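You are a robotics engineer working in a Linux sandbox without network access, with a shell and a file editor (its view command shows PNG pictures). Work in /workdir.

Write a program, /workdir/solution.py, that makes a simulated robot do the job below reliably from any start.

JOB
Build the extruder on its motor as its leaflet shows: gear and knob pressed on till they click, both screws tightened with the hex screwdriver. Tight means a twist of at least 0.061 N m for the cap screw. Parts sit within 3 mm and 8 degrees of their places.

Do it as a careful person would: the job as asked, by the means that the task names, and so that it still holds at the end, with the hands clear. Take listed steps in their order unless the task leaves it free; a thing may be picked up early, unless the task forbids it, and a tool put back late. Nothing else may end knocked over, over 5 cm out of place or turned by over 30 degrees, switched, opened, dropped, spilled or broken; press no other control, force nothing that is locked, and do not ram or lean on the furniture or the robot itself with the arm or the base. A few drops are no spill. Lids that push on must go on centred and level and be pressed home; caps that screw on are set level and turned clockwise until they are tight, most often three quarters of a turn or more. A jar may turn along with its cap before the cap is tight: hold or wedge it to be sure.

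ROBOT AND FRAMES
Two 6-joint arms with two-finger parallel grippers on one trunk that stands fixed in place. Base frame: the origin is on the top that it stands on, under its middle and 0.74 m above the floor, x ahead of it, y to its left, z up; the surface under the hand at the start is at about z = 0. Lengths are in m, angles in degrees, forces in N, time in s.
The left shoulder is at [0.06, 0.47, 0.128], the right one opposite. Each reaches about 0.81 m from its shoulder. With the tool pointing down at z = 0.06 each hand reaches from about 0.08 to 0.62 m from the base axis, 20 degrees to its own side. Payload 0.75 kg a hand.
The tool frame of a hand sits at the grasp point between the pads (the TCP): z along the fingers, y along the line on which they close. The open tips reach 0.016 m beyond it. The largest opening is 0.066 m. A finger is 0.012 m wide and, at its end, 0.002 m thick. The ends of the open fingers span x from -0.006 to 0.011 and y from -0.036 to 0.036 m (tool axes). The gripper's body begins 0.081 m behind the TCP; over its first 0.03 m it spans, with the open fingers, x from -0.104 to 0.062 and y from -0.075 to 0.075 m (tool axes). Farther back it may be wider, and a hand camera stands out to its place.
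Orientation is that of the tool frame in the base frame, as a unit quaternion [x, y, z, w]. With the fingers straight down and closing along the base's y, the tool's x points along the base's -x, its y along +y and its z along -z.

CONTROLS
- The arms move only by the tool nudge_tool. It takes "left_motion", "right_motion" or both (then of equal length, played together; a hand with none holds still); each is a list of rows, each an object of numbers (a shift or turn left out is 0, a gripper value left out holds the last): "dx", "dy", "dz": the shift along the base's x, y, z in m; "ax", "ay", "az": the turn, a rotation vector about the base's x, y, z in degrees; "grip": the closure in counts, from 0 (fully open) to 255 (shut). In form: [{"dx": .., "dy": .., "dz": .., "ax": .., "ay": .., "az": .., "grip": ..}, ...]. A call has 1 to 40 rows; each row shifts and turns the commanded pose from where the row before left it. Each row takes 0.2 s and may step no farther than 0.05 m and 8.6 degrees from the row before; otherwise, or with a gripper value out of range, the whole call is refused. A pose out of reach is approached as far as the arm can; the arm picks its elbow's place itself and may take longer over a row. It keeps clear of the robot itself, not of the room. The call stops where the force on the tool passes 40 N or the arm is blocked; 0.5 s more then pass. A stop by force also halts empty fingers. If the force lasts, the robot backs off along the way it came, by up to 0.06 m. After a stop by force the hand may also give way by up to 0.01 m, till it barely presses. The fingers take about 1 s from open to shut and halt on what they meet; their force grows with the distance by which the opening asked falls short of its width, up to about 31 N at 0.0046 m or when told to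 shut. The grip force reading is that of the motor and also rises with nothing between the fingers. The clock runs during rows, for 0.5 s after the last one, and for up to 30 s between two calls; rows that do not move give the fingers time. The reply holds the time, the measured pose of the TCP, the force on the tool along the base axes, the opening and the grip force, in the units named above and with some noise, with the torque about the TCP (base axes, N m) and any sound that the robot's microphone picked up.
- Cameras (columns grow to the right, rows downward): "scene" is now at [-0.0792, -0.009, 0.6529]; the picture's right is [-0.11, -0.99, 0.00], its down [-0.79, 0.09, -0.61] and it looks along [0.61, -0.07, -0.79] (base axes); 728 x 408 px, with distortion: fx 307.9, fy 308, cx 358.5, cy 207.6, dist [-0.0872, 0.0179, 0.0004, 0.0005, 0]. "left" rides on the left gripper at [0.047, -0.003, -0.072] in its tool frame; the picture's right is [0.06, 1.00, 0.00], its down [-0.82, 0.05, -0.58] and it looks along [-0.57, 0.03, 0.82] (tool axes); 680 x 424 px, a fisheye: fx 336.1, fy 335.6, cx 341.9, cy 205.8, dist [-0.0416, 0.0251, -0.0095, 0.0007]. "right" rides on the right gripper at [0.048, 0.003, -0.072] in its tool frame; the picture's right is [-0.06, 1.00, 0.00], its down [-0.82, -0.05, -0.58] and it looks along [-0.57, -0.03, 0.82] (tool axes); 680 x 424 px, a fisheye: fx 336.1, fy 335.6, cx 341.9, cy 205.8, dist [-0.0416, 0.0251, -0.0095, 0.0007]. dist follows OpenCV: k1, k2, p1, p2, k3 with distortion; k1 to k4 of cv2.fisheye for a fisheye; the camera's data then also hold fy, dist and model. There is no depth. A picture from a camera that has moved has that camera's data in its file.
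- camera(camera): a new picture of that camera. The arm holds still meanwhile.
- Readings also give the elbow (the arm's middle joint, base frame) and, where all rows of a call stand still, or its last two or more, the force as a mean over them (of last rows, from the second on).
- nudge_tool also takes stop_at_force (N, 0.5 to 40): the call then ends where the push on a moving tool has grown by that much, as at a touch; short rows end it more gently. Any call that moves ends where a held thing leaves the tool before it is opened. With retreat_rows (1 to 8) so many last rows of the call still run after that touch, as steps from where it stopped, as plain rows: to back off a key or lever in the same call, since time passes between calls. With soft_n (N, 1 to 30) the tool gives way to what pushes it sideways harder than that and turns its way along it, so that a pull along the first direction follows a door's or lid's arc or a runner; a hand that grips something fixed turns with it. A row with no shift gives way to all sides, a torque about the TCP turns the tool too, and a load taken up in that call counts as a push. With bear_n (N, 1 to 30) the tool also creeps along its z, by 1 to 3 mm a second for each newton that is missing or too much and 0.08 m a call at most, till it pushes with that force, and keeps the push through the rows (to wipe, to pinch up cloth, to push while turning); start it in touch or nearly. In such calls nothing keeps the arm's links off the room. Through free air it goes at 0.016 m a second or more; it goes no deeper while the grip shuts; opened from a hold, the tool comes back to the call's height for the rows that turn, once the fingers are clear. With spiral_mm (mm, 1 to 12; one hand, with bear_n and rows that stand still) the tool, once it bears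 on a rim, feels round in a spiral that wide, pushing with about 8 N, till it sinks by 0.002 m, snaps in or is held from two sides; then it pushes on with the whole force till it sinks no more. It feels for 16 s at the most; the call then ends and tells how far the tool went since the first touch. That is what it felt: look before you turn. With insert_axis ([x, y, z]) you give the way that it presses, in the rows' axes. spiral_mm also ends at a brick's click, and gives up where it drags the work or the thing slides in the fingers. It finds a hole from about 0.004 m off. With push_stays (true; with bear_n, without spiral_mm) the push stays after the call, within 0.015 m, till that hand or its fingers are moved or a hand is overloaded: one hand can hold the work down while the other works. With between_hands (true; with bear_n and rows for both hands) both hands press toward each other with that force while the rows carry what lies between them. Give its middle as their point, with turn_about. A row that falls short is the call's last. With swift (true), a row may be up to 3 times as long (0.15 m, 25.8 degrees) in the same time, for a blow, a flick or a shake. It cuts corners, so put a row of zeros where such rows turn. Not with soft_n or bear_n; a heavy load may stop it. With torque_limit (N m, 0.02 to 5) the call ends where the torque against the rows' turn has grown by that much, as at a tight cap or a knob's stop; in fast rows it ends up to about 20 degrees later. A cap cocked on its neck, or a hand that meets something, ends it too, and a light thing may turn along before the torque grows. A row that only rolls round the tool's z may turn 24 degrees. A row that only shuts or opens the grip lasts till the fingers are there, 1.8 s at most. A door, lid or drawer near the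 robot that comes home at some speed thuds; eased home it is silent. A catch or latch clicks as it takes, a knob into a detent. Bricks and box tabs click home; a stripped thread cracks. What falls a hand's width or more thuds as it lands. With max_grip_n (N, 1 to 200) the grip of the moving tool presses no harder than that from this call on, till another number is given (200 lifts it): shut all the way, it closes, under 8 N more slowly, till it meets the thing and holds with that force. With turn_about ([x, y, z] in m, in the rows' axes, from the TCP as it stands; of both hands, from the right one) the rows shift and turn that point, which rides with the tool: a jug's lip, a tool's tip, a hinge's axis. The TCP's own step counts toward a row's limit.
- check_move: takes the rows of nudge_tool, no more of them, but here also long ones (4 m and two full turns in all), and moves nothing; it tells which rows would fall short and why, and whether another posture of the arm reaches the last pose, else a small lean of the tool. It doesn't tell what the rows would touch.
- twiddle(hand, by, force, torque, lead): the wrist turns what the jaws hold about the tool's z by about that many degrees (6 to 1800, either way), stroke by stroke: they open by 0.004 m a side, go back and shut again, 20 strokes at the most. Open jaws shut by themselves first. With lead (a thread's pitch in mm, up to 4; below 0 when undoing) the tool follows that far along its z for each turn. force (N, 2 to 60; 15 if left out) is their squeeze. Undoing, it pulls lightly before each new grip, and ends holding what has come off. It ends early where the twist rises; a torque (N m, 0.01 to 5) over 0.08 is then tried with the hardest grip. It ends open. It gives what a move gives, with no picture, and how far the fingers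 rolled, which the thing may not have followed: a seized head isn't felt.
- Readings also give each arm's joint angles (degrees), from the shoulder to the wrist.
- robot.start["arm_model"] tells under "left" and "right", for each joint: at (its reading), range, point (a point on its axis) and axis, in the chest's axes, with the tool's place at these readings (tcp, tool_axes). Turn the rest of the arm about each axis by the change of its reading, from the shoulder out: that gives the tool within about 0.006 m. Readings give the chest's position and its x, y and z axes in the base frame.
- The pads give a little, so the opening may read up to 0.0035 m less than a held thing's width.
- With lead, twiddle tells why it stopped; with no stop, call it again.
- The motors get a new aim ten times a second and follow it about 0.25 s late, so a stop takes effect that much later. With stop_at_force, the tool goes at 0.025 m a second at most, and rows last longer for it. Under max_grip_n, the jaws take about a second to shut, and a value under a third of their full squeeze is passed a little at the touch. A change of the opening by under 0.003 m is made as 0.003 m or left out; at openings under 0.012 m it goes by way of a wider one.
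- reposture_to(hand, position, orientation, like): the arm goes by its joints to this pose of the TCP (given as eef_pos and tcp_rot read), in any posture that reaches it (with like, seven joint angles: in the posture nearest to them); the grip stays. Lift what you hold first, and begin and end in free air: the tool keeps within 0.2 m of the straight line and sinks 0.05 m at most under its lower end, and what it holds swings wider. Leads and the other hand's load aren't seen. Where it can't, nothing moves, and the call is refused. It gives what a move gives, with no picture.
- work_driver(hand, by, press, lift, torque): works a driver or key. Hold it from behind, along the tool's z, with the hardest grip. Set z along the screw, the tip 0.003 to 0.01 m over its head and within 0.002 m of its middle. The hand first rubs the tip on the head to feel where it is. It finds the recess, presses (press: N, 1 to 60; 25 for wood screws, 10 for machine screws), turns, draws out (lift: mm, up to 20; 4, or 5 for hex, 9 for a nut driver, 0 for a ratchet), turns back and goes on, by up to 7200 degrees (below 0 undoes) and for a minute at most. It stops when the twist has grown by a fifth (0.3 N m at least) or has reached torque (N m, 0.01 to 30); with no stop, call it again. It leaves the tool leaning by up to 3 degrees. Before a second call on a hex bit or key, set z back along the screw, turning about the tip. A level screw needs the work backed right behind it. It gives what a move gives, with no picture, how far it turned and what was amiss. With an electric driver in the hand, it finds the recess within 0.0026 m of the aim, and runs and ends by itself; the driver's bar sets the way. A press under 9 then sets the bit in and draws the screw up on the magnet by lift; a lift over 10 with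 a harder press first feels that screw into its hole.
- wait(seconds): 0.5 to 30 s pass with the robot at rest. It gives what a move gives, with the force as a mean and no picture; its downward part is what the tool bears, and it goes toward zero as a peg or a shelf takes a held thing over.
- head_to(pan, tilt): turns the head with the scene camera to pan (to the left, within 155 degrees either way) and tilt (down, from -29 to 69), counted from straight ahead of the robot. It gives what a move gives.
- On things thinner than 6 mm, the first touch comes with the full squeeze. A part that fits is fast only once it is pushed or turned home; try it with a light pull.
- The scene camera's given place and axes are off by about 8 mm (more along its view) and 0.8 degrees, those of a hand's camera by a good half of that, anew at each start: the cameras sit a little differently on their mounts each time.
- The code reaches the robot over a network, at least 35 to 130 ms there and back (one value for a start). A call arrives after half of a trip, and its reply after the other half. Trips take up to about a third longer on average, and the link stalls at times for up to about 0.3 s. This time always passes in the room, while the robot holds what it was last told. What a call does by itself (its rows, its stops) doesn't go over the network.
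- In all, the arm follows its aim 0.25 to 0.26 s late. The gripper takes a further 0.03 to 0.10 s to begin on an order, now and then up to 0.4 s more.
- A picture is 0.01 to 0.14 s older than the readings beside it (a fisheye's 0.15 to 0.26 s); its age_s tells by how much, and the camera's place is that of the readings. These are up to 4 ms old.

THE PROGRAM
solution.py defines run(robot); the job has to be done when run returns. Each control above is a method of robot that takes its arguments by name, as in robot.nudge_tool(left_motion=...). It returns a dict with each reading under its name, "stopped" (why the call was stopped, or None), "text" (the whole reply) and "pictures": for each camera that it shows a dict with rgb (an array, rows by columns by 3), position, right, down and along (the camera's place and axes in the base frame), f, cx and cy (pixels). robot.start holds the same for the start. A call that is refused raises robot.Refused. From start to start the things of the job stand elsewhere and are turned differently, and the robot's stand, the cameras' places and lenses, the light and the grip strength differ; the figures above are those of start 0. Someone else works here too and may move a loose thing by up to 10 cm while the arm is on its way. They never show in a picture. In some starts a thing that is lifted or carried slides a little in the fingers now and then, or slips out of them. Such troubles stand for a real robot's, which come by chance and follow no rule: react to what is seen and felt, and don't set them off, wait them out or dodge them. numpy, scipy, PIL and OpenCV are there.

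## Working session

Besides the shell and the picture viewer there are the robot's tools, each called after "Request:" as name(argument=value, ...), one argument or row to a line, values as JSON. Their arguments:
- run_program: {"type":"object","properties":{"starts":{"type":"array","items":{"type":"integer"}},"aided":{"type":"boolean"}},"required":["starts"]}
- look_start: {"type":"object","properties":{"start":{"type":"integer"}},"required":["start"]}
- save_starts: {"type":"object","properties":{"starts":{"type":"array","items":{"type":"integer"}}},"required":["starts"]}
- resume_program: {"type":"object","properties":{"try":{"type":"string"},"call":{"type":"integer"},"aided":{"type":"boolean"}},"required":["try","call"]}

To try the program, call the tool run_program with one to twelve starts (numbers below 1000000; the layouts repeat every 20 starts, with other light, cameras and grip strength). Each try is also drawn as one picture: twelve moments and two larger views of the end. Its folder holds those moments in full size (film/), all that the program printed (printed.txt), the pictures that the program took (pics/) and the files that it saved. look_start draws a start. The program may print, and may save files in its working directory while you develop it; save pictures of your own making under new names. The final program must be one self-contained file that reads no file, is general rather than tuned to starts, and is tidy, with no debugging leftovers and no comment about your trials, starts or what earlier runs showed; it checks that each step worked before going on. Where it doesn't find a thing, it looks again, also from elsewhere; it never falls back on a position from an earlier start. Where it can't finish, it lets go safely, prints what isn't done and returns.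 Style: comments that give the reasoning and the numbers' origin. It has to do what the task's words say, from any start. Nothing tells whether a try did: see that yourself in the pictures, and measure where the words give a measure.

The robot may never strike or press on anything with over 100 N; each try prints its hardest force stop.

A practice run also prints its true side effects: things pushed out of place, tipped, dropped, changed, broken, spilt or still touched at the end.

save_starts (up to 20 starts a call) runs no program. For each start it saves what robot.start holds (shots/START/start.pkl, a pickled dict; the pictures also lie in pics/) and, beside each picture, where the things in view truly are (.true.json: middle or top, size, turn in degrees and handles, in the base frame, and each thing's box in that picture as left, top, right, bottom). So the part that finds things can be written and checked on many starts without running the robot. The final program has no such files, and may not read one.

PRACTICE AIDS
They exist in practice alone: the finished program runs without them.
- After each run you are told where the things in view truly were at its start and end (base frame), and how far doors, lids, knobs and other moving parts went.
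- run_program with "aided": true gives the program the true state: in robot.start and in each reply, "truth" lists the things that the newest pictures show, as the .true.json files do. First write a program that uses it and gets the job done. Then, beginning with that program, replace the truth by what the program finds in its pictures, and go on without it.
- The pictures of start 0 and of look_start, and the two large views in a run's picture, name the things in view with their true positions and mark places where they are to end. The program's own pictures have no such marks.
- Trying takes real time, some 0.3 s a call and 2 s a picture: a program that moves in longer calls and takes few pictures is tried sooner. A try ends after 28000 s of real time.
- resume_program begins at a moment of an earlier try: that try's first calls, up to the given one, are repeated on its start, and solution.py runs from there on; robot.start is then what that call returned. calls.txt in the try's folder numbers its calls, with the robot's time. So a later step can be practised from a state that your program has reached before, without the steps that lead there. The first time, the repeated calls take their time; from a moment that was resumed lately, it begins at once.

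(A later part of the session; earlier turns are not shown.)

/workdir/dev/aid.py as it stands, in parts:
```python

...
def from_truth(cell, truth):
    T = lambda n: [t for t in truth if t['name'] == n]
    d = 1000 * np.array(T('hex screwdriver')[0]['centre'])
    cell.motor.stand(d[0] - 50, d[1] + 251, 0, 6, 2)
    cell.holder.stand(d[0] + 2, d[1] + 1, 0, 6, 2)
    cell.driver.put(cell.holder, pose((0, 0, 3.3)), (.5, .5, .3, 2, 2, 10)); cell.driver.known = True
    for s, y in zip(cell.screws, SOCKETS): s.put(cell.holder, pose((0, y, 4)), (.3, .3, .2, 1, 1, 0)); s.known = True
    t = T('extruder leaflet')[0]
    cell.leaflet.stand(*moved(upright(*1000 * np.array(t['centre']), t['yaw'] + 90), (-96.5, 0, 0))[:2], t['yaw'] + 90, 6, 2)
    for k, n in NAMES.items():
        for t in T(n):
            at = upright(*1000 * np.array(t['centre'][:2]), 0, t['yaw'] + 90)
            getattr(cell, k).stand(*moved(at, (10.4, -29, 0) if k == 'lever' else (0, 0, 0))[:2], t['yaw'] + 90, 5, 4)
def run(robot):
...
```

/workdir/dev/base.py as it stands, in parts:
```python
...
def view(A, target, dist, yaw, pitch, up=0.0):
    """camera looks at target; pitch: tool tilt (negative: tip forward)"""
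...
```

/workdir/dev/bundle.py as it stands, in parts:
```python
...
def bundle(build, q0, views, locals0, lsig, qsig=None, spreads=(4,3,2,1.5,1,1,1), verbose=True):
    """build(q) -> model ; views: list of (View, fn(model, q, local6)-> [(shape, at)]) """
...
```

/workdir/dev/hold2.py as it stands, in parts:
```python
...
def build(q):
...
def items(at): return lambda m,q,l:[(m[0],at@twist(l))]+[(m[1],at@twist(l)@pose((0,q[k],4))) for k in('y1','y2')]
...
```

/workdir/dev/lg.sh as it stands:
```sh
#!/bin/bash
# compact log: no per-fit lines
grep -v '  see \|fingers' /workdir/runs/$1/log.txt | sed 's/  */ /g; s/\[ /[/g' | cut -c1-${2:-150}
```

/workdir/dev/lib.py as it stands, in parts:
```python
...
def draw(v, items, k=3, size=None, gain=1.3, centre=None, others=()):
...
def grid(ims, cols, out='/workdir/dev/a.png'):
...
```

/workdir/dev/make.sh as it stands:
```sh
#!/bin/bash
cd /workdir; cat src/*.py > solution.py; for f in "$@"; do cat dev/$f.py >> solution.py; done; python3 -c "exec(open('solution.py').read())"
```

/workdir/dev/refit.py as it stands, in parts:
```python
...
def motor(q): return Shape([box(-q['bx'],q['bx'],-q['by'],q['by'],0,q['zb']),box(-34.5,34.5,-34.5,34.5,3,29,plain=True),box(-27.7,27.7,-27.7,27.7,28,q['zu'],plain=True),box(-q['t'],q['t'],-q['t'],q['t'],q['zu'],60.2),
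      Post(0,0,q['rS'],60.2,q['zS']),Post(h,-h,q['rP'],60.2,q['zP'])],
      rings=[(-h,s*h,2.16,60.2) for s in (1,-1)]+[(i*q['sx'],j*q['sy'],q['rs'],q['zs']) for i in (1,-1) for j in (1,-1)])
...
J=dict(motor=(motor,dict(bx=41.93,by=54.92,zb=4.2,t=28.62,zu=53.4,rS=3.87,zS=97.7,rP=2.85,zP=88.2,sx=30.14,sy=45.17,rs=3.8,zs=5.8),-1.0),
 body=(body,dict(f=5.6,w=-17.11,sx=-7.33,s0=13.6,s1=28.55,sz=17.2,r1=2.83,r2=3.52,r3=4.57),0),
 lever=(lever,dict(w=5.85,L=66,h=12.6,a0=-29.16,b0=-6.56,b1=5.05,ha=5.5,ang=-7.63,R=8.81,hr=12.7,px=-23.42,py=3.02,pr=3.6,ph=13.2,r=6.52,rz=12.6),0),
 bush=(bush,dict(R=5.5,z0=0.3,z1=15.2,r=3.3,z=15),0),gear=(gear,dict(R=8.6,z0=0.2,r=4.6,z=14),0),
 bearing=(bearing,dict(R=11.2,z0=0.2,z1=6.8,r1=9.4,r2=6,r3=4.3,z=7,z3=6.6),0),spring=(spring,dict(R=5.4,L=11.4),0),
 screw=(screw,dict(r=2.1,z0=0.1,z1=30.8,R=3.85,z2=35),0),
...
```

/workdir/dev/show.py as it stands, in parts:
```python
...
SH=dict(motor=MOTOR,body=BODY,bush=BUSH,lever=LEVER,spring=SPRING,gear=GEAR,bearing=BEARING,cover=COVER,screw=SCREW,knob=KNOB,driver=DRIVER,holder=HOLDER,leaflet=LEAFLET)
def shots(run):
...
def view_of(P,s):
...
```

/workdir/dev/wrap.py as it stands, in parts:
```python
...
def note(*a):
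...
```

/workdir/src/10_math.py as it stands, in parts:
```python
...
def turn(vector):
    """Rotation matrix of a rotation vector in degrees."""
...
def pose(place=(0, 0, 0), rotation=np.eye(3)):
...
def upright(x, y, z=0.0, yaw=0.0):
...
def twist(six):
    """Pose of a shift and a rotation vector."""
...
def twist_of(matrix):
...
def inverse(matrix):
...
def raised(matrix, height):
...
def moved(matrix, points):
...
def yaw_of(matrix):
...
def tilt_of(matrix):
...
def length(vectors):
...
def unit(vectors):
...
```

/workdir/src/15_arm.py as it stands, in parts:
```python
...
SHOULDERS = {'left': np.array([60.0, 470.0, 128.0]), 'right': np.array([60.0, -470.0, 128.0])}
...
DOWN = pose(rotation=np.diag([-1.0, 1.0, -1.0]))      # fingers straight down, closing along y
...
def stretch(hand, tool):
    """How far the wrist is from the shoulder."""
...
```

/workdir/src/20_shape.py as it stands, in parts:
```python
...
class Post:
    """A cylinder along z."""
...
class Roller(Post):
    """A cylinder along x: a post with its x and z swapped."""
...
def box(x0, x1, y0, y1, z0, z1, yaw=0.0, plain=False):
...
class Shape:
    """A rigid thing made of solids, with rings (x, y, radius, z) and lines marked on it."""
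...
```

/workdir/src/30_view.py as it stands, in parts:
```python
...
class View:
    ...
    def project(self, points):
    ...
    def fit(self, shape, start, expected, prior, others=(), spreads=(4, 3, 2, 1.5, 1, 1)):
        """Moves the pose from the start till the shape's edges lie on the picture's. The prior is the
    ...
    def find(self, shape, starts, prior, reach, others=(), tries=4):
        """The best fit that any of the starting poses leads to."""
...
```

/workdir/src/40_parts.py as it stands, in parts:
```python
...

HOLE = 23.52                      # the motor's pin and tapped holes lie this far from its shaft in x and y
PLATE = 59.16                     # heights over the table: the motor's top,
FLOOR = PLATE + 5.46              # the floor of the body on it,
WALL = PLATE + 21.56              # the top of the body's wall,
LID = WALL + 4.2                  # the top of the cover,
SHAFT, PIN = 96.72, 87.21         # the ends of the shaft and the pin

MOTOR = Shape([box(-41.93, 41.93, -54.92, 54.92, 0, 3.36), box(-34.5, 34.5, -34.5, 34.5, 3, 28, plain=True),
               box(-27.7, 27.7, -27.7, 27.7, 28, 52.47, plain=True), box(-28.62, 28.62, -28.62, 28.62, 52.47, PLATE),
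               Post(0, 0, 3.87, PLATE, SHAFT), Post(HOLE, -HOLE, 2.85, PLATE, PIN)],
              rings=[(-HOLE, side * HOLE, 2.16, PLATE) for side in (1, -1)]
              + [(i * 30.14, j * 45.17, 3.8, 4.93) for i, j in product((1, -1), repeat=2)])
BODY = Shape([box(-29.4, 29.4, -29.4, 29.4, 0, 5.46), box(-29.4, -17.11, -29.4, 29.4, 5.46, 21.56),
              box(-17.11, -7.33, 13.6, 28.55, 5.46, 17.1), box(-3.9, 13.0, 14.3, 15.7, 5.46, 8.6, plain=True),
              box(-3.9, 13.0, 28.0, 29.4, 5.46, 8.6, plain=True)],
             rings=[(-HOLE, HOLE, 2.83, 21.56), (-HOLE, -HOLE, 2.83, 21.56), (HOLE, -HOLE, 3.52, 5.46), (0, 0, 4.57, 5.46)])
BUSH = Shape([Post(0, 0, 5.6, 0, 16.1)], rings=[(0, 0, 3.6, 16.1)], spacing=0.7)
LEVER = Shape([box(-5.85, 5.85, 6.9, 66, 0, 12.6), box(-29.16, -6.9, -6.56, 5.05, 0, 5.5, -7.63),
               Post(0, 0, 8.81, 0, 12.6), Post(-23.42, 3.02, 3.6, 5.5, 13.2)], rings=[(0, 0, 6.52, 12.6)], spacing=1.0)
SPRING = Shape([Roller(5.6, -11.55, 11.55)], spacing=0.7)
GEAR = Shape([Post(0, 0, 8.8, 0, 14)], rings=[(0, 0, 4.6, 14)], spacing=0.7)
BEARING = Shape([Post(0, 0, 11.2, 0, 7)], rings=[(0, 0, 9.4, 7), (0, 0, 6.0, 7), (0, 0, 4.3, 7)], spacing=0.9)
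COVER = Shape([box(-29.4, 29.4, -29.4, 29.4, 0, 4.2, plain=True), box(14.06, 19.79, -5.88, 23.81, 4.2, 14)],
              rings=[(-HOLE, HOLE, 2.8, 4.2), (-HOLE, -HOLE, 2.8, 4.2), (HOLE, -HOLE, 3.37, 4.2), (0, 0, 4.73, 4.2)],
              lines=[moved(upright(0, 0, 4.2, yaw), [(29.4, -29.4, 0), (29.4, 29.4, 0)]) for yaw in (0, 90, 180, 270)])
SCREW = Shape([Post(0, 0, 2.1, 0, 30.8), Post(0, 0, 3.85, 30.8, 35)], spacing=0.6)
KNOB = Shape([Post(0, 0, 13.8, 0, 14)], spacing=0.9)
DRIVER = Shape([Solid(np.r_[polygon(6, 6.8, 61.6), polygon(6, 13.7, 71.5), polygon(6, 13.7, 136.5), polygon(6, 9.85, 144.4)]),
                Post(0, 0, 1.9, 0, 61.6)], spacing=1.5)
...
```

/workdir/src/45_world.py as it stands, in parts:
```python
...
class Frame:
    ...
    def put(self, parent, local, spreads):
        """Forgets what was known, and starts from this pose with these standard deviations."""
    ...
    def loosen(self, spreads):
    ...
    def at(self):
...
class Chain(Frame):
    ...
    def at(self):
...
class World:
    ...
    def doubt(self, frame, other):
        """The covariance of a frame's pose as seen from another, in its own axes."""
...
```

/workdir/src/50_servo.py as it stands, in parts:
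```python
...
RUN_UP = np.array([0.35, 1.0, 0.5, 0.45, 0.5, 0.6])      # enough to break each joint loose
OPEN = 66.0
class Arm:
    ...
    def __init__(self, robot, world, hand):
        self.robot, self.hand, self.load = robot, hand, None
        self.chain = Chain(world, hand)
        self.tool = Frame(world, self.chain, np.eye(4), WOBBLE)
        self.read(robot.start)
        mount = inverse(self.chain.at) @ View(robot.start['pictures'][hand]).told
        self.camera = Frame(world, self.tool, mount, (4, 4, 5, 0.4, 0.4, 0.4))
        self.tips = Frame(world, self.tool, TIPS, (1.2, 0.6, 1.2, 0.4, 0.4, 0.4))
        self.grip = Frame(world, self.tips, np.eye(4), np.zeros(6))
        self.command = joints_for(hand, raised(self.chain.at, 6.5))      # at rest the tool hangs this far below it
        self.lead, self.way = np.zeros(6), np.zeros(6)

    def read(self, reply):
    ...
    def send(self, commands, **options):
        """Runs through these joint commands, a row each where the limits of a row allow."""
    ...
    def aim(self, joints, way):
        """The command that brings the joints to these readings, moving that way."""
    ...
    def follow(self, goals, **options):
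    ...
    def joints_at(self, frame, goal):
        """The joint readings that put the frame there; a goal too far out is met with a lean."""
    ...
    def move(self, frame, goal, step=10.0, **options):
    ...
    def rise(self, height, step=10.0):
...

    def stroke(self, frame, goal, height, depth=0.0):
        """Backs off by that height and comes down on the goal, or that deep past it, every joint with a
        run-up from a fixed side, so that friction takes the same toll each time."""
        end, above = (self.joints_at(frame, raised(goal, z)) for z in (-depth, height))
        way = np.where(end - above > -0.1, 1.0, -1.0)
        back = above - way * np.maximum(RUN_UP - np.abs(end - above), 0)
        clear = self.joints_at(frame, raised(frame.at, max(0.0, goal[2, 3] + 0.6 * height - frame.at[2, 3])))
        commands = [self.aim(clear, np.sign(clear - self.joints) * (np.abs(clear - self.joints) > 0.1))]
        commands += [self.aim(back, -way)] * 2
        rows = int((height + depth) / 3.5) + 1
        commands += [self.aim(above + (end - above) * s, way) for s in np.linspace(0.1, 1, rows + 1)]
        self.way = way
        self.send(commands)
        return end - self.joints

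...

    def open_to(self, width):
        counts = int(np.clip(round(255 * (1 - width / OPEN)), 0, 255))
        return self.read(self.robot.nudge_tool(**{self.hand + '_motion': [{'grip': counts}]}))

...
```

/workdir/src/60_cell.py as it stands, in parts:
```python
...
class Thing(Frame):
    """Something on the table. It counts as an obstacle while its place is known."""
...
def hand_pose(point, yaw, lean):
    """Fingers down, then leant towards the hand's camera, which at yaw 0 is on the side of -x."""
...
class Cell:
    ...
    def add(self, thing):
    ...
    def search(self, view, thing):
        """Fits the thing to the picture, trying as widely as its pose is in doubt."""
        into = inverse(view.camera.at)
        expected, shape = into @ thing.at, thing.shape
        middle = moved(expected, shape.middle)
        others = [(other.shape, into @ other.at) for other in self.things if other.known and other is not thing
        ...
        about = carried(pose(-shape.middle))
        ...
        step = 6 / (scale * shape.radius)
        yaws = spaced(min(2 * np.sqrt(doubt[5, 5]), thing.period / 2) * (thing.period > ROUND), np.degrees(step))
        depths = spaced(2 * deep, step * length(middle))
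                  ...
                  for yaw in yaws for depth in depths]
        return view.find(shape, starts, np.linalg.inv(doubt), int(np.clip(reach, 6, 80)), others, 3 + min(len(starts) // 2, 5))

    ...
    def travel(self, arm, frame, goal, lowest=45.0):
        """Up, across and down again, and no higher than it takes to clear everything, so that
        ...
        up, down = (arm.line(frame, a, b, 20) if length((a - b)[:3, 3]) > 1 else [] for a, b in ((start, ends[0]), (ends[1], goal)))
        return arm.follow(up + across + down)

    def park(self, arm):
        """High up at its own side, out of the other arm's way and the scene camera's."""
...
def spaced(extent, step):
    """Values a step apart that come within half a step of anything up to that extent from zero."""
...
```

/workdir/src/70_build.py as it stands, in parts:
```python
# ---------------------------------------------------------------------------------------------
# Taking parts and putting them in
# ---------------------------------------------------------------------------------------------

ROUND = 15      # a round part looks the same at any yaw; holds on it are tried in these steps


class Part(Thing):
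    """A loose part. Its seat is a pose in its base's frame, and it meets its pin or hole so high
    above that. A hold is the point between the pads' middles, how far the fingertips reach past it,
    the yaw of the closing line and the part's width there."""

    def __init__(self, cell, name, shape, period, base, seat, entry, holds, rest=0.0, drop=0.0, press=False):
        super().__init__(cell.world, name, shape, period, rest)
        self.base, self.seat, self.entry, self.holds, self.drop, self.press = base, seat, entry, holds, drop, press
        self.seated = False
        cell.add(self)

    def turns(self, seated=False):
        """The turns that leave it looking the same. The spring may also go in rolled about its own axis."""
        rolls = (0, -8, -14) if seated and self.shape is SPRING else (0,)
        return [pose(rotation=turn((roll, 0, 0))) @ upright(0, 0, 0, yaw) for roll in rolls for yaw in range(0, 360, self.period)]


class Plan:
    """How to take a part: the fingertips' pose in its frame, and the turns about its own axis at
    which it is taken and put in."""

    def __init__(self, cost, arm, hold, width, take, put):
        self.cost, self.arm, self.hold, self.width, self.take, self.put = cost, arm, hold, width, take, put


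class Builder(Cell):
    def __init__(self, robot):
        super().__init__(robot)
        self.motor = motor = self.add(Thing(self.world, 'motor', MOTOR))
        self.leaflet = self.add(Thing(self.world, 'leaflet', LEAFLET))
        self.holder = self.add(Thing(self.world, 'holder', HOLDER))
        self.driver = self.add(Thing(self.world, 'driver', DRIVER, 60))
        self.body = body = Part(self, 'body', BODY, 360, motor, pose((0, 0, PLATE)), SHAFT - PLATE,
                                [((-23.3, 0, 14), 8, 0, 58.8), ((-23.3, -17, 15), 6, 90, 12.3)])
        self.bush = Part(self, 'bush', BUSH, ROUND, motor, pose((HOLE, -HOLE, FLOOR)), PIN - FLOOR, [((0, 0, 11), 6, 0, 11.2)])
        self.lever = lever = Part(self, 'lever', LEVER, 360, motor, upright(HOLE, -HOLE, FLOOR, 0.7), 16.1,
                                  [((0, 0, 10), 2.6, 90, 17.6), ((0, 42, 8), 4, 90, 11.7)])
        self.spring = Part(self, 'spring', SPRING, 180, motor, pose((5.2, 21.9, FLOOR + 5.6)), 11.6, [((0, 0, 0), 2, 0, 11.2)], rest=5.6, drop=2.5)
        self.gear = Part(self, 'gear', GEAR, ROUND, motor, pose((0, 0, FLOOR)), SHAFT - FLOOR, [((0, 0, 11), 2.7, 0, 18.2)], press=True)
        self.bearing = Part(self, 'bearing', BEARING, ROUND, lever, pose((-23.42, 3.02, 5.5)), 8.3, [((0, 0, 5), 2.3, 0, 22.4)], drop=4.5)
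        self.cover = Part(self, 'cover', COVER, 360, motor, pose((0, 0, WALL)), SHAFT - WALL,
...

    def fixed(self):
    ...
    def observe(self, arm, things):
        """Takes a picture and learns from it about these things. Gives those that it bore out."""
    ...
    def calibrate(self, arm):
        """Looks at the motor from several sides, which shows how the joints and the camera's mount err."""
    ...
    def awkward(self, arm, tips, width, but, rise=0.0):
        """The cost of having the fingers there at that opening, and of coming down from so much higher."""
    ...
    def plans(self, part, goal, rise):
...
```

```bash
cd /workdir && python3 - <<'E'
s=open('src/40_parts.py').read()
a=s.index("HOLE = 23.52"); b=s.index("KNOB = ")
s=s[:a]+'''HOLE = 23.52                      # the motor's pin and tapped holes lie this far from its shaft in x and y
PLATE = 60.2                      # heights over the table: the motor's top,
FLOOR = PLATE + 5.6               # the floor of the body on it,
WALL = PLATE + 21.7               # the top of the body's wall,
LID = WALL + 4.2                  # the top of the cover,
SHAFT, PIN = 98.0, 88.3           # the ends of the shaft and the pin

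MOTOR = Shape([box(-42.0, 42.0, -54.95, 54.95, 0, 4.1), box(-34.5, 34.5, -34.5, 34.5, 3, 29, plain=True),
               box(-27.7, 27.7, -27.7, 27.7, 28, 53.4, plain=True), box(-28.68, 28.68, -28.68, 28.68, 53.4, PLATE),
               Post(0, 0, 3.8, PLATE, SHAFT), Post(HOLE, -HOLE, 2.77, PLATE, PIN)],
              rings=[(-HOLE, side * HOLE, 2.16, PLATE) for side in (1, -1)]
              + [(i * 30.16, j * 45.26, 3.87, 5.7) for i, j in product((1, -1), repeat=2)])
BODY = Shape([box(-29.4, 29.4, -29.4, 29.4, 0, 5.6), box(-29.4, -17.13, -29.4, 29.4, 5.6, 21.7),
              box(-17.13, -7.42, 13.73, 28.52, 5.6, 17.35), box(-3.9, 13.0, 14.3, 15.7, 5.6, 8.7, plain=True),
              box(-3.9, 13.0, 28.0, 29.4, 5.6, 8.7, plain=True)],
             rings=[(-HOLE, HOLE, 2.9, 21.7), (-HOLE, -HOLE, 2.9, 21.7), (HOLE, -HOLE, 3.56, 5.6), (0, 0, 4.69, 5.6)])
BUSH = Shape([Post(0, 0, 5.45, 0.3, 15.45)], spacing=0.7)      # its rounded rim makes it look shorter than its 16.1
LEVER = Shape([box(-5.9, 5.9, 6.0, 66, 0, 12.6), box(-29.1, -6.0, -6.2, 5.7, 0, 5.6, -6.1),
               Post(0, 0, 8.76, 0, 12.6), Post(-23.35, 2.5, 3.58, 5.6, 13.3)], rings=[(0, 0, 6.52, 12.6)], spacing=1.0)
SPRING = Shape([Roller(5.35, -11.1, 11.1)], spacing=0.7)
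GEAR = Shape([Post(0, 0, 8.6, 0.5, 14)], rings=[(0, 0, 4.58, 14)], spacing=0.7)
BEARING = Shape([Post(0, 0, 11.16, 0.3, 6.8)], rings=[(0, 0, 9.2, 7.1), (0, 0, 5.87, 7.1)], spacing=0.9)
COVER = Shape([box(-29.4, 29.4, -29.4, 29.4, 0, 4.2, plain=True), box(13.92, 20.0, -5.67, 23.81, 4.2, 13.9)],
              rings=[(-HOLE, HOLE, 2.94, 4.2), (-HOLE, -HOLE, 2.94, 4.2), (HOLE, -HOLE, 3.42, 4.2), (0, 0, 4.79, 4.2)],
              lines=[moved(upright(0, 0, 4.2, yaw), [(29.4, -29.4, 0), (29.4, 29.4, 0)]) for yaw in (0, 90, 180, 270)])
SCREW = Shape([Post(0, 0, 2.2, 0.3, 30.6), Post(0, 0, 3.93, 30.6, 35)], spacing=0.6)
'''+s[b:]
open('src/40_parts.py','w').write(s)

s=open('src/50_servo.py').read()
a=s.index("    def stroke("); b=s.index("    def open_to(")
s=s[:a]+'''    def stroke(self, frame, goal, height):
        """Backs off by that height and comes down on the goal, every joint with a run-up from a
        fixed side, so that friction takes much the same toll each time. Gives what the joints miss."""
        end, above = (self.joints_at(frame, raised(goal, z)) for z in (0, height))
        way = np.where(end - above > -0.1, 1.0, -1.0)
        back = above - way * np.maximum(RUN_UP - np.abs(end - above), 0)
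        clear = self.joints_at(frame, raised(frame.at, max(0.0, goal[2, 3] + 0.6 * height - frame.at[2, 3])))
        commands = [self.aim(clear, np.sign(clear - self.joints) * (np.abs(clear - self.joints) > 0.1))]
        commands += [self.aim(back, -way)] * 2
        commands += [self.aim(above + (end - above) * s, way) for s in np.linspace(0.1, 1, int(height / 3.5) + 2)]
        self.way = way
        self.send(commands)
        return end - self.joints

    def settle(self, frame, goal, within, height=8.0):
        """Strokes till the frame rests that near the goal sideways. Each stroke lands some 0.5 mm
        astray by chance, so the misses are averaged and the demand is eased little by little."""
        for count in range(12):
            miss = self.stroke(frame, goal, height)
            off = (frame.at - goal)[:3, 3]
            if length(off[:2]) < within + 0.04 * count and abs(off[2]) < 1.2:
                break
            self.lead = self.lead + miss * max(0.35, 0.9 if length(off) > 1.6 else 0.6 / (1 + count))
        note('  settled', count + 1, off)

    def sink(self, frame, depth):
        """Carries the last stroke on downwards. Gives how much the push from below grew."""
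        before, start = self.force[2], self.joints_at(frame, frame.at)
        rows = int(depth / 3) + 2
        self.send([self.command + self.joints_at(frame, raised(frame.at, -depth * (i + 1) / rows)) - start for i in range(rows)])
        return self.force[2] - before

    def recall(self):
        """After a free move, corrects the idea of the robot's command, which no reading tells."""
        self.command = self.command + (self.aim(self.joints, self.way) - self.command) / self.moves
        self.moves = min(self.moves + 1, 5)

    def back_off(self, height):
        """Goes straight up after a call that left the command in an unknown place."""
        start, rows = self.joints, int(height / 6) + 1
        self.read(self.robot.nudge_tool(**{self.hand + '_motion': [{'dz': height / rows / 1000}] * rows}))
        self.way, self.moves = np.sign(self.joints - start) * (np.abs(self.joints - start) > 0.3), 1
        self.recall()

'''+s[b:]
s=s.replace("        self.lead, self.way = np.zeros(6), np.zeros(6)","        self.lead, self.way, self.moves = np.zeros(6), np.zeros(6), 2")
open('src/50_servo.py','w').write(s)

s=open('src/60_cell.py').read()
s=s.replace("        return arm.follow(up + across + down)","        arm.lead = np.zeros(6)\n        if not arm.follow(up + across + down)['stopped']:\n            arm.recall()")
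a=s.index("        yaws = spaced("); b=s.index("        return view.find(shape, starts")
s=s[:a]+'''        spin = np.diag([1.0, 1.0, float(thing.period > ROUND)])
        variances, axes = np.linalg.eigh(spin @ doubt[3:, 3:] @ spin)
        angles = [spaced(min(2 * np.sqrt(abs(v)), max(thing.period / 2, 30)), np.degrees(step)) for v in variances]
        starts = [pose(depth * unit(middle)) @ expected @ pose(shape.middle, turn(axes @ three)) @ pose(-shape.middle)
                  for three in product(*angles) for depth in spaced(2 * deep, step * length(middle))]
        if reach < 3 and len(starts) == 1:
            return view.fit(shape, expected, expected, np.linalg.inv(doubt), others, (2, 1.5, 1, 1))
'''+s[b:]
open('src/60_cell.py','w').write(s)

s=open('src/70_build.py').read()
s=s.replace("        self.driver = self.add(Thing(self.world, 'driver', DRIVER, 60))\n","""        self.driver = Part(self, 'driver', DRIVER, 60, self.holder, pose((0, 0, 3.3)), 39.8, [((0, 0, 92), 14, 0, 23.7)], drop=1)
""")
s=s.replace("pose((0, 0, FLOOR)), SHAFT - FLOOR,","pose((0, 0, FLOOR + 1.4)), SHAFT - FLOOR - 1.4,")
s=s.replace("pose((-23.42, 3.02, 5.5)), 8.3, [((0, 0, 5), 2.3, 0, 22.4)], drop=4.5)","pose((-23.35, 2.5, 6.3)), 8.5, [((0, 0, 5), 2.3, 0, 22.4)], drop=3.7)")
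s=s.replace("upright(HOLE, -HOLE, FLOOR, 0.7)","upright(HOLE, -HOLE, FLOOR, 0.3)")
s=s.replace("pose((5.2, 21.9, FLOOR + 5.6)), 11.6, [((0, 0, 0), 2, 0, 11.2)], rest=5.6","pose((5.0, 21.6, FLOOR + 5.5)), 11.7, [((0, 0, 0), 2, 0, 11.0)], rest=5.45")
a=s.index("    # Taking\n")
s=s[:a]+'''    # Taking

    def take(self, part, plan):
        arm = plan.arm
        for other in self.arms:
            if other is not arm:
                self.park(other)
        part.local = part.local @ plan.take
        top = part.shape.corners[:, 2].max() - plan.hold[2, 3] + 7
        self.travel(arm, arm.tips, raised(part.at @ plan.hold, top + 25))
        arm.open_to(min(plan.width + 12, OPEN))
        if part not in self.observe(arm, [self.holder] * (part.parent is self.holder) + [part]):
            return False
        arm.move(arm.tips, raised(part.at @ plan.hold, top + 3))
        arm.settle(arm.tips, raised(part.at @ plan.hold, top), 1.0)
        if part not in self.observe(arm, [self.holder] * (part.parent is self.holder) + [part]):
            return False
        for gain in (0.7, 0.5, 0.5):
            goal = part.at @ plan.hold
            miss = arm.stroke(arm.tips, goal, min(top + 4, 25))
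            off = twist_of(inverse(goal) @ arm.tips.at)
            if np.all(np.abs(off[:3]) < (1.3, 1.6, 1.0)):
                break
            arm.lead = arm.lead + gain * miss
        self.observe(arm, [part])
        off = twist_of(inverse(part.at @ plan.hold) @ arm.tips.at)
        arm.open_to(0)
        note('took', part.name, off, 'width', arm.width)
        if not -4 < arm.width - plan.width < 2:
            return False
        # The squeeze centres the part and sets it square to the pads.
        arm.grip.put(arm.tips, np.eye(4), (0.7, 0.25, 0.7, 0.7, 1.5, 0.7))
        stuck = part.parent is self.holder
        part.put(arm.grip, inverse(plan.hold @ twist(off * (1, 0, 1, 0, 1, 0))), np.zeros(6))
        arm.load = part
        arm.rise(50 if stuck else 25)
        self.observe(arm, [part])
        note('held', twist_of(arm.grip.local), arm.width)
        return True

    # Putting in

    def insert(self, part, plan):
        arm = plan.arm
        seat = lambda height: raised(part.base.at @ part.seat @ plan.put, height)
        marks = [self.holder] if part is self.driver else self.fixed()
        self.travel(arm, part, seat(max(part.entry + 15, (SHAFT + 8 - seat(0)[2, 3]) * (part is not self.driver))))
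        arm.grip.loosen((0.3, 0.05, 0.3, 0.1, 0.7, 0.1))
        if marks[0] not in self.observe(arm, marks + [part]):
            # A broad part hides the motor, which is then seen past its side.
            aside = min((pose(side * arm.tips.at[:3, 1]) @ part.at for side in (60, -60)),
                        key=lambda at: stretch(arm.hand, at @ plan.hold))
            arm.move(part, aside)
            self.observe(arm, marks + [part])
            arm.move(part, seat(part.entry + 15))
        arm.move(part, seat(part.entry + 8))
        arm.settle(part, seat(part.entry + 2.5), 1.0)
        for attempt in range(10):
            self.observe(arm, marks + [part])
            note('grip', twist_of(arm.grip.local), 'doubt', np.sqrt(np.diag(self.world.doubt(part, part.base))))
            arm.settle(part, seat(part.entry + 2.5), 0.35 if part.shape is SCREW else 0.6)
            push = arm.sink(part, (part.at - seat(part.entry - 2.7))[2, 3])
            off = twist_of(inverse(seat(part.entry)) @ part.at)
            note('tap', off, push)
            if push < 2.2 and off[2] > -3.7:
                push += arm.sink(part, 2.0)
                off = twist_of(inverse(seat(part.entry)) @ part.at)
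                note(' more', off, push)
            if push < 3 and off[2] < -2.3:
                break
            arm.grip.loosen((0.15, 0.03, 0.15, 0.1, 2.0, 0.1))
            arm.stroke(part, seat(part.entry + 2.5), 8)
        else:
            return False
        arm.move(part, seat(part.drop or -1), 4)
        note('down', twist_of(inverse(seat(0)) @ part.at), arm.force)
        if part.press:
            reply = arm.read(self.robot.nudge_tool(**{arm.hand + '_motion': [{}] * 6}, bear_n=20))
            note('pressed', twist_of(inverse(seat(0)) @ part.at), arm.force, {k: v for k, v in reply.items() if k[:4] not in ('left', 'righ', 'text', 'trut', 'ches', 'head')})
        arm.open_to(plan.width + 3)
        arm.load = None
        part.put(part.base, part.seat @ plan.put, (0.5, 0.5, 0.5, 0.3, 0.3, 1.5))
        part.seated = part is not self.driver
        if part.press:
            arm.back_off(35)
        else:
            arm.rise(max(35, part.shape.corners[:, 2].max() - plan.hold[2, 3] + 15))
        arm.open_to(OPEN)
        self.observe(arm, self.fixed() if part.seated else [self.holder, part])
        note('placed', part.name, twist_of(inverse(part.seat) @ part.local @ inverse(plan.put)))
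        return True

    def hole_errors(self):
        """How far the screw holes in the body and the cover lie from the motor's."""
        holes = np.array([(-HOLE, HOLE, 0), (-HOLE, -HOLE, 0)])
        return np.array([length((moved(part.local, holes) - holes)[:, :2]) for part in (self.body, self.cover)])

    def square_up(self):
        """Body and cover are equally wide, so one squeeze across both lines up their screw holes."""
        holds = [(arm, hand_pose((-14, 0, WALL), yaw, lean) @ pose((0, 0, 8))) for arm in self.arms for yaw in (0, 180) for lean in (0, 12, -12, 24, -24)]
        arm, hold = min(holds, key=lambda h: self.awkward(h[0], self.motor.at @ h[1], OPEN, [], 40) + (tilt_of(h[1] @ DOWN) / 20) ** 2)
        for other in self.arms:
            if other is not arm:
                self.park(other)
        self.travel(arm, arm.tips, raised(self.motor.at @ hold, 40))
        arm.open_to(OPEN)
        for attempt in range(3):
            for part in (self.body, self.cover):
                part.loosen((0.5, 0.5, 0, 0, 0, 1.5))
            self.observe(arm, [self.motor, self.cover, self.body])
            note('holes', self.hole_errors().ravel())
            if attempt and self.hole_errors().max() < 0.8:
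                break
            arm.move(arm.tips, raised(self.motor.at @ hold, 20))
            arm.settle(arm.tips, raised(self.motor.at @ hold, 17), 1.0)
            arm.move(arm.tips, self.motor.at @ hold, 4)
            arm.settle(arm.tips, self.motor.at @ hold, 0.45, 5)
            arm.open_to(0)
            note('squeezed', arm.width, twist_of(inverse(self.motor.at @ hold) @ arm.tips.at))
            arm.open_to(OPEN)
            arm.rise(40)

    def tighten(self, arm, screw):
        driver = self.driver
        away = screw.at[:3, 3] - SHOULDERS[arm.hand]
        yaw = np.degrees(np.arctan2(away[1], away[0])) - yaw_of(arm.tips.at @ DOWN) + yaw_of(driver.at)
        over = lambda height: upright(*moved(screw.at, (0, 0, 35 + height)), yaw)
        self.travel(arm, driver, over(25))
        arm.grip.loosen((0.3, 0.05, 0.3, 0.3, 0.7, 0.1))
        self.observe(arm, self.fixed() + [driver])
        arm.move(driver, over(10))
        arm.settle(driver, over(6), 1.0)
        self.observe(arm, self.fixed() + [driver])
        arm.settle(driver, over(5), 0.7)
        note('driver grip', twist_of(arm.grip.local), 'stretch', stretch(arm.hand, arm.chain.at), arm.joints)
        for _ in range(4):
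            reply = arm.read(self.robot.work_driver(hand=arm.hand, by=3600, press=10, lift=5, torque=0.1))
            note('driven', (driver.at - over(0))[:3, 3], tilt_of(driver.at))
            self.observe(arm, [])
            if reply['stopped']:
                break
        arm.back_off(25)
        screw.local = raised(screw.local, -5.1)
        screw.loosen((0.3, 0.3, 2, 0, 0, 0))
        self.observe(arm, self.fixed())
        note('screw at', screw.local[:3, 3])
'''
open('src/70_build.py','w').write(s)
E
cat > dev/exp6.py <<'E'
def go(robot):
    cell = Builder(robot); from_truth(cell, robot.start['truth'])
    for arm in cell.arms: cell.park(arm)
    for arm in cell.arms[::-1]:
        cell.calibrate(arm); cell.park(arm)
    def do(part):
        plan = min(cell.plans(part, raised(part.base.at @ part.seat, part.drop), part.entry + 15), key=lambda p: p.cost)
        note('PLAN', part.name, plan.arm.hand, plan.cost, 'lean', tilt_of(plan.hold @ DOWN), yaw_of(plan.take), yaw_of(plan.put))
        if plan.cost == np.inf or not cell.take(part, plan) or not cell.insert(part, plan): raise RuntimeError('failed ' + part.name)
    for part in (cell.body, cell.bush, cell.lever, cell.spring, cell.gear, cell.bearing, cell.cover): do(part)
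    cell.square_up()
    for part in cell.screws: do(part)
    arm = cell.arms[0]; d = cell.driver
    point, depth, yaw, width = d.holds[0]; hold = hand_pose(point, yaw, 0) @ pose((0, 0, depth))
    t = min(d.turns(), key=lambda t: cell.awkward(arm, d.at @ t @ hold, 36, [d], 100))
    plan = Plan(0, arm, hold, width, t, upright(0, 0, 0, yaw_of(d.local @ t)))
    if not cell.take(d, plan): raise RuntimeError('driver')
    for screw in cell.screws: cell.tighten(arm, screw)
    cell.insert(d, plan)
    do(cell.knob)
    for arm in cell.arms: cell.park(arm)
E
sed -i 's/stand(d\[0\] - 50,/stand(d[0] - 53,/' dev/aid.py; dev/make.sh wrap aid exp6
```

```text
(no output)
```

Request:
run_program(
  starts=[0,14],
  aided=true,
)

```text
start 0: the program crashed; ended at 638 s after 420 calls; force stops 0; side effects: ex driver is still touched; picture: runs/014_start0/film.png
truly, at the start (base frame, m): extruder body middle [0.194, 0.198, 0.011], turned 122.0 degrees; pivot bush middle [0.176, -0.125, 0.008], turned -98.0 degrees; tension lever middle [0.178, -0.06, 0.007], turned 172.0 degrees; idler bearing middle [0.347, -0.175, 0.004], turned 35.0 degrees; extruder cover middle [0.258, 0.056, 0.007], turned -93.0 degrees; pressure spring middle [0.293, -0.184, 0.005], turned 12.0 degrees; cap screw middle [0.345, -0.25, 0.022], turned 90.0 degrees; cap screw middle [0.345, -0.284, 0.022], turned 90.0 degrees; drive gear middle [0.194, 0.001, 0.007], turned -158.0 degrees; feed knob middle [0.307, -0.401, 0.007], turned 174.0 degrees; hex screwdriver middle [0.343, -0.331, 0.076], turned -90.0 degrees; extruder leaflet middle [0.508, 0.002, 0.133], turned -94.0 degrees; spent cartridge middle [0.292, 0.286, 0.028], turned -78.0 degrees; spring rest middle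 [0.245, -0.32, 0.003], turned -90.0 degrees; fan hood middle [0.39, 0.38, 0.02], turned -96.0 degrees; new cartridge middle [0.261, 0.383, 0.028], turned -155.0 degrees
truly, at the end (base frame, m): extruder body middle [0.29, -0.08, 0.071], turned -90.0 degrees; pivot bush middle [0.314, -0.103, 0.074], turned -135.0 degrees; tension lever middle [0.304, -0.075, 0.073], turned -91.0 degrees; idler bearing middle [0.291, -0.1, 0.076], turned 87.0 degrees; extruder cover middle [0.291, -0.08, 0.089], turned -90.0 degrees; pressure spring middle [0.294, -0.059, 0.072], turned 90.0 degrees; cap screw middle [0.267, -0.103, 0.077], turned 90.0 degrees; cap screw middle [0.267, -0.056, 0.077], turned 120.0 degrees; drive gear middle [0.29, -0.08, 0.074], turned -136.0 degrees; feed knob middle [0.307, -0.401, 0.007], turned 174.0 degrees; hex screwdriver middle [0.343, -0.331, 0.076], turned -90.0 degrees; spring rest middle [0.245, -0.32, 0.003], turned -90.0 degrees; new cartridge middle [0.261, 0.383, 0.028], turned -155.0 degrees; spent cartridge middle [0.292, 0.286, 0.028], turned -78.0 degrees; fan hood middle [0.39, 0.38, 0.02], turned -96.0 degrees; filter tub middle [0.28, 0.54, 0.033], turned -90.0 degrees
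Traceback (most recent call last):
  File "solution.py", line 1236, in run
    try: go(robot)
         ~~^^^^^^^
  File "solution.py", line 1254, in go
    if not cell.take(d, plan): raise RuntimeError('driver')
                               ^^^^^^^^^^^^^^^^^^^^^^^^^^^^
RuntimeError: driver

start 14: the program crashed; ended at 521 s after 335 calls; force stops 0; side effects: ex idler is still touched; picture: runs/014_start14/film.png
truly, at the start (base frame, m): extruder body middle [0.111, -0.047, 0.011], turned 175.0 degrees; pivot bush middle [0.168, -0.043, 0.008], turned -167.0 degrees; tension lever middle [0.366, 0.018, 0.007], turned -56.0 degrees; idler bearing middle [0.399, -0.238, 0.004], turned 71.0 degrees; extruder cover middle [0.3, 0.117, 0.007], turned -80.0 degrees; pressure spring middle [0.416, -0.114, 0.005], turned 3.0 degrees; cap screw middle [0.345, -0.3, 0.022], turned 90.0 degrees; cap screw middle [0.345, -0.334, 0.022], turned 90.0 degrees; drive gear middle [0.271, -0.252, 0.007], turned 74.0 degrees; feed knob middle [0.112, -0.281, 0.007], turned -35.0 degrees; hex screwdriver middle [0.343, -0.381, 0.076], turned -90.0 degrees; spent cartridge middle [0.292, 0.235, 0.028], turned -78.0 degrees; extruder leaflet middle [0.567, -0.076, 0.133], turned -90.0 degrees; spring rest middle [0.245, -0.37, 0.003], turned -90.0 degrees; fan hood middle [0.39, 0.33, 0.02], turned -96.0 degrees; new cartridge middle [0.261, 0.333, 0.028], turned -155.0 degrees
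truly, at the end (base frame, m): extruder body middle [0.289, -0.13, 0.071], turned -89.0 degrees; pivot bush middle [0.313, -0.154, 0.074], turned 119.0 degrees; tension lever middle [0.312, -0.124, 0.073], turned -106.0 degrees; idler bearing middle [0.291, -0.148, 0.087], turned 156.0 degrees; extruder cover middle [0.3, 0.117, 0.007], turned -80.0 degrees; pressure spring middle [0.294, -0.11, 0.071], turned -89.0 degrees; cap screw middle [0.345, -0.3, 0.022], turned 90.0 degrees; cap screw middle [0.345, -0.334, 0.022], turned 90.0 degrees; drive gear middle [0.29, -0.13, 0.075], turned 151.0 degrees; feed knob middle [0.112, -0.281, 0.007], turned -35.0 degrees; hex screwdriver middle [0.343, -0.381, 0.076], turned -90.0 degrees; spring rest middle [0.245, -0.37, 0.003], turned -90.0 degrees; extruder leaflet middle [0.567, -0.076, 0.133], turned -90.0 degrees; new cartridge middle [0.261, 0.333, 0.028], turned -155.0 degrees; spent cartridge middle [0.292, 0.235, 0.028], turned -78.0 degrees; filter tub middle [0.28, 0.49, 0.033], turned -90.0 degrees
Traceback (most recent call last):
  File "solution.py", line 1236, in run
    try: go(robot)
         ~~^^^^^^^
  File "solution.py", line 1247, in go
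    for part in (cell.body, cell.bush, cell.lever, cell.spring, cell.gear, cell.bearing, cell.cover): do(part)
                                                                                                      ~~^^^^^^
  File "solution.py", line 1246, in do
    if plan.cost == np.inf or not cell.take(part, plan) or not cell.insert(part, plan): raise RuntimeError('failed ' + part.name)
                                                                                        ^^^^^^^^^^^^^^^^^^^^^^^^^^^^^^^^^^^^^^^^^
RuntimeError: failed bearing
```

```bash
cd /workdir && sed -i 's/| cut -c1/| sed -E "s\/^\\[[0-9]+ t[0-9]+ (p[0-9]+)\\]\/\\1\/; s\/(\\.[0-9])[0-9]\/\\1\/g" | cut -c1/' dev/lg.sh; dev/lg.sh 014_start0 100 | grep -v 'held\|grip\|settled'; dev/lg.sh 014_start0 | grep settled | awk '{printf $3" "}'; tail -7 runs/014_start0/log.txt; echo; dev/lg.sh 014_start14 100 | sed -n '/PLAN spring/,$p' | grep -v 'settled' | head -40
```

```text
p8 PLAN body left 3.3 lean 24.0 0.0 0.0
p11 took body [0.4 -1.0 0.2 -0.1 0.1 0.1] width 57.8
p15 tap [0.1 -0.0 -2.9 -0.1 -0.2 0.0] 1.5
p15 more [0.0 -0.0 -4.4 -0.1 -0.2 0.0] 0.2
p15 down [0.4 -0.4 5.6 -0.6 -0.5 0.2] [-0.2 -3.5 4.6]
p16 placed body [-0.1 -0.6 0.3 0.1 -0.1 0. ]
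p16 PLAN bush right 0.2 lean 0.0 90.0 60.0
p19 took bush [-0.1 0.8 0.6 0.3 -0.0 -0.1] width 9.9
p22 tap [-0.3 -0.1 -2.5 0.0 -0.1 -0.0] -1.1
p22 more [-0.0 -0.1 -4.6 0.0 -0.1 -0.0] -1.2
p22 down [0.1 -0.3 0.5 0.0 -0.2 -0.0] [0. -0.8 9.2]
p23 placed bush [0.1 0.1 0. -0.0 -0.0 -0. ]
p23 PLAN lever right 0.4 lean 0.0 0.0 0.0
p26 took lever [-0.2 -0.2 0.2 -0.1 -0.1 -0.1] width 17.0
p29 tap [0.3 1.4 1.7 0.3 -0.2 -0.2] 10.9
p30 tap [-0.6 -0.4 -2.6 -0.0 -0.0 0.0] 1.2
p30 more [-0.6 -0.4 -5.8 -0.1 0.0 -0.0] 1.1
p30 down [0.0 -0.0 2.3 -0.1 0.0 0.0] [0.4 -2.1 11.7]
p31 placed lever [-0.1 0.5 0.6 0.0 -0.0 -1.8]
p31 PLAN spring right 2.3 lean 0.0 180.0 0.0
p34 took spring [-0.2 -0.5 0.4 0.1 -0.1 0.0] width 9.5
p37 tap [-0.4 0.6 -2.2 0.0 0.1 -0.2] 1.2
p37 more [-0.0 1.4 -4.0 0.0 0.1 -0.2] 1.2
p37 down [-0.2 -0.8 2.6 0.0 0.0 0.0] [1. 2.1 4.3]
p38 placed spring [-0.1 -1.3 0.0 0. -0.1 -1. ]
p38 PLAN gear right 1.0 lean 0.0 135.0 90.0
p41 took gear [0.1 -0.7 -0.2 0.1 -0.1 0.1] width 16.7
p44 tap [0.5 -0.3 -2.3 -0.1 0.0 -0.0] 0.5
p44 more [0.6 -0.4 -4.8 -0.0 0.1 -0.0] 1.2
p44 down [0.2 -0.6 0.7 -0.2 0.0 -0.3] [1.2 -0.8 9.5]
p44 ! nudge_tool None | heard: snap
p44 pressed [0.5 -0.9 -1.1 -0.4 -0.4 -0.4] [-2. -4.3 18.2] {'stopped': None, 'time': 338.8, 'heard':
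p45 placed gear [0.0 0.3 0.1 0. -0.0 -0. ]
p45 PLAN bearing right 3.5 lean 12.0 -60.0 120.0
p48 took bearing [-0.2 -0.8 -0.2 0.2 0.0 -0.0] width 20.7
p51 tap [0.1 -0.1 -2.2 0.0 -0.1 0.0] 0.3
p51 more [-0.0 -0.3 -5.0 0.0 -0.1 0.0] 0.7
p51 down [-0.0 -0.3 2.6 0. -0. 0.0] [2.7 3.4 -1.4]
p52 placed bearing [0.4 -0.1 -0.8 -0.0 -0.0 -0. ]
p52 PLAN cover right 1.1 lean 12.0 0.0 0.0
p55 took cover [0.7 0.6 -0.5 0.1 -0.0 -0.3] width 28.9
p59 tap [-0.8 0.2 -1.5 0.2 0.0 0.0] 1.9
p59 more [-0.9 0.4 -3.6 0.2 0.0 0.0] 0.8
p59 down [0.6 -0.2 0.3 -0.0 -0.1 -0.1] [-0.6 0.6 5.8]
p60 placed cover [0.4 0.3 0.3 0.0 0.1 -0.8]
p61 holes [0.8 0.7 0.8 0.8]
p61 squeezed 58.1 [0.2 -0.0 -0.7 0.0 -0.2 0.1]
p62 holes [0.3 0.5 0.2 0.3]
p62 PLAN screw right 0.2 lean 0.0 45.0 45.0
p65 took screw [-0.1 0.1 0.6 0.2 0.2 0.4 ] width 7.1
p68 tap [0.7 0.3 -2.0 -0.1 0.1 -0.0] -0.8
p68 more [-0.1 0.5 -4.7 -0.1 0.1 -0.0] -0.3
p68 down [0.0 0.3 2.8 -0.0 0.0 0.3] [0.2 0.5 2.5]
p69 placed screw [0.0 0.0 0.0 -0.0 0.0 0. ]
p69 PLAN screw right 2.1 lean 24.0 90.0 120.0
p72 took screw [0.5 -0.6 -0.7 0.2 0.0 -0.1 ] width 7.1
p75 tap [0.1 -0. -0.6 -0.1 0.1 0.0] 7.4
p76 tap [0.0 -0.3 -0.7 -0.4 0.1 -0.1 ] 4.5
p77 tap [-0.5 -0.2 -2.3 0.0 -0.0 0.1 ] 0.1
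p77 more [-0.2 -0.2 -4.8 0.0 -0.1 0.0] 0.1
p77 down [-0.5 -0.2 3.9 0.0 -0.1 0.0] [0.9 0.8 1.6]
p78 placed screw [0.0 -0.1 0.0 0.0 0.0 0. ]
p81 took driver [0.2 -0.6 0.0 0.0 -0.3 0.6] width 26.9
2 5 4 1 1 1 2 2 3 2 1 1 4 1 3 6 3 2 4 2 3 5 3 4 2 2 4 2 2 2 6 3 2 [410 t622 p79]    see holder 0.73 414 [-0.41  1.31  0.5   0.37  0.11 -0.1 ]
[410 t622 p79]    see driver 0.47 59 [ 1.56  4.53  0.24  2.82 -2.12 -0.1 ]
[413 t628 p79]   settled 2 [ 0.73  0.43 -0.13]
[415 t629 p80]    see holder 0.73 342 [-0.1   0.63  0.56  0.32 -0.03 -0.18]
[415 t629 p80]    see driver 0.51 106 [-0.42 -0.06  0.67  0.06 -0.08 -2.5 ]
[419 t636 p81]    see driver 0.68 168 [-0.65 -0.29  0.81 -0.02 -0.    0.85]
[420 t638 p81] took driver [ 0.26 -0.62  0.01  0.01 -0.3   0.69] width 26.90

p33 PLAN spring right 1.9 lean 0.0 0.0 0.0
p36 took spring [0.3 0.6 0.0 0.1 0.0 -0.3] width 9.7
p37 held [-0.1 -0. 0.1 -0. 0.5 -0.2 ] 9.7
p39 grip [-1.1 0.0 0.2 0.0 0.3 -0.1] doubt [0.2 0.1 0.5 0.7 0.6 0.3]
p39 tap [0.4 0.7 -2.4 0.2 0.1 0.1] -0.5
p39 more [0.3 0.5 -3.5 0.2 0.1 0.1] 0.0
p39 down [0.6 -0.4 2.7 0.0 0.0 0.1] [0.4 0.4 2.5]
p40 placed spring [-0.9 -1.2 -0.2 -0. -0. -0.0]
p40 PLAN gear right 1.1 lean 0.0 -135.0 90.0
p43 took gear [0.0 0.4 0.1 0.1 0.0 0.1] width 16.8
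p44 held [-0.5 -0.3 0.2 -0.4 -1.3 0. ] 16.8
p46 grip [-0.8 -0.2 0.4 -0.5 -0.4 -0. ] doubt [0.2 0.1 0.4 0.4 0.4 0.7]
p46 tap [0.3 -0.2 -2. 0.1 -0.1 0.1] 2.5
p47 grip [-0.7 -0.3 0.5 -0.5 -0.0 -0. ] doubt [0.2 0.1 0.4 0.3 0.7 0.7]
p47 tap [1.1 -0.2 -2.9 -0.0 -0.0 0.0] 0.7
p47 more [1.0 -0.0 -5. -0.1 -0.2 0.0] 0.6
p47 down [1.0 -0.3 -1.1 -0.1 0.1 0.0] [0.8 -0.2 5.6]
p47 pressed [2.2 -0.6 -4.3 -0.5 -0.8 0.0] [-1.6 -1.7 16.9] {'stopped': None, 'time': 370.8, 'picture
p48 placed gear [0.3 0.9 0.3 -0.0 0.0 -0. ]
p48 PLAN bearing right 2.9 lean 12.0 -120.0 135.0
p51 took bearing [-0.0 0.5 -0.4 -0.2 0.1 0.0] width 20.9
p52 held [0.2 -0.0 0.1 -0.1 0.1 0.0] 20.9
p54 grip [0.3 -0.0 -0.3 -0.1 0.0 0.0] doubt [0.2 0.1 0.3 0.4 0.4 0.7]
p54 tap [1.3 -0.7 0.2 0.0 -0.2 -0.0] 6.4
p55 grip [0.3 -0.0 -0.3 -0.1 -0.0 0.0] doubt [0.2 0.1 0.3 0.3 0.5 0.7]
p55 tap [0.7 -0.9 0.2 -0.1 -0.1 -0.1] 5.9
p56 grip [0.4 -0.0 -0.3 -0.1 -0.5 0.0] doubt [0.2 0.1 0.3 0.3 0.5 0.7]
p56 tap [-0.0 -0.5 -0.8 -0.0 -0.1 -0.0] 6.7
p57 grip [0.3 -0.0 -0.4 -0.1 -5.1 0.0] doubt [0.2 0.1 0.3 0.3 0.6 0.7]
p57 tap [-0.3 0.3 -0.9 -0.5 0. 0.1] 7.4
p58 grip [0.3 -0.1 -0.5 -0.0 -8.3 0.0] doubt [0.2 0.1 0.3 0.3 0.6 0.7]
p58 tap [0.5 -0.4 -0.1 -0.4 0.1 -0.2] 5.5
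p59 grip [0.3 -0.1 -0.6 -0.0 -9. 0.0] doubt [0.2 0.1 0.3 0.3 0.6 0.7]
p59 tap [0.2 0.2 -0.4 0. -0.0 -0.2] 5.7
p60 grip [0.3 -0.1 -0.6 -0.0 -10.8 0.0] doubt [0.2 0.1 0.3 0.3 0.6 0.7]
p60 tap [0.2 0.0 -0.1 -0.1 0.0 -0.2] 7.4
p61 grip [0.3 -0.1 -0.6 -0.0 -11.4 0.0] doubt [0.2 0.1 0.3 0.3 0.6 0.7]
p61 tap [-0.0 -0.6 0.0 -0.3 -0.0 -0.1] 5.7
p62 grip [0.3 -0.0 -0.6 -0.0 -11.6 0.0] doubt [0.1 0.1 0.3 0.3 0.6 0.7]
p62 tap [0.5 -0.8 -0.3 -0.1 -0.0 -0.3] 5.9
```

```bash
cd /workdir/dev && cat > refit2.py <<'E'
from refit import *
name=sys.argv[2]; build,q,dz=J[name]; V=[];sig=[]
if name=='lever': q.update(w=5.9,a0=-29.1,b0=-6.2,b1=5.7,ang=-6.1,px=-23.35,py=2.5,h=13.2,hr=13.2,rz=13.5)
z=dict(lever=FLOOR,gear=FLOOR+1.4,bush=FLOOR,bearing=FLOOR+6.3,spring=FLOOR+5.45)[name]
for run in sys.argv[1].split(','):
    P,S=shots(run)
    for s in S:
        if s['name']!=name or s['score']<0.4 or name in s['held'] or (s['camera']@s['fit'])[2,3]<30 or s['count']<60: continue
        v=view_of(P,s); M=s['all']['motor']; loc=inverse(M)@s['fit']
        for n,t in s['all'].items():
            if n in s['held']:
                cv2.fillConvexPoly(v.free,cv2.convexHull(np.int32(v.project(moved(t,SH[n].corners)))),0)
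        at=M@upright(*loc[:2,3],z,yaw_of(loc))
        V.append((v,(lambda at,M:lambda m,q,l:[(m,at@twist(l))])(at,M))); sig.append((1,1,.1,.2,.2,2))
print(len(V)); V,sig=V[:14],sig[:14]
q,L=bundle(build,q,V,[np.zeros(6)]*len(V),sig,{k:1 for k in q},spreads=(3,2,1.5,1,1,1))
m=build(q); grid([draw(v,fn(m,q,l),k=2,size=180) for (v,fn),l in list(zip(V,L))[:6]],3)
E
python3 refit2.py 014_start0,014_start14 lever
```

```text
Traceback (most recent call last):
  File "/workdir/dev/refit2.py", line 8, in <module>
    if s['name']!=name or s['score']<0.4 or name in s['held'] or (s['camera']@s['fit'])[2,3]<30 or s['count']<60: continue
                                                                                                   ~^^^^^^^^^
KeyError: 'count'
```

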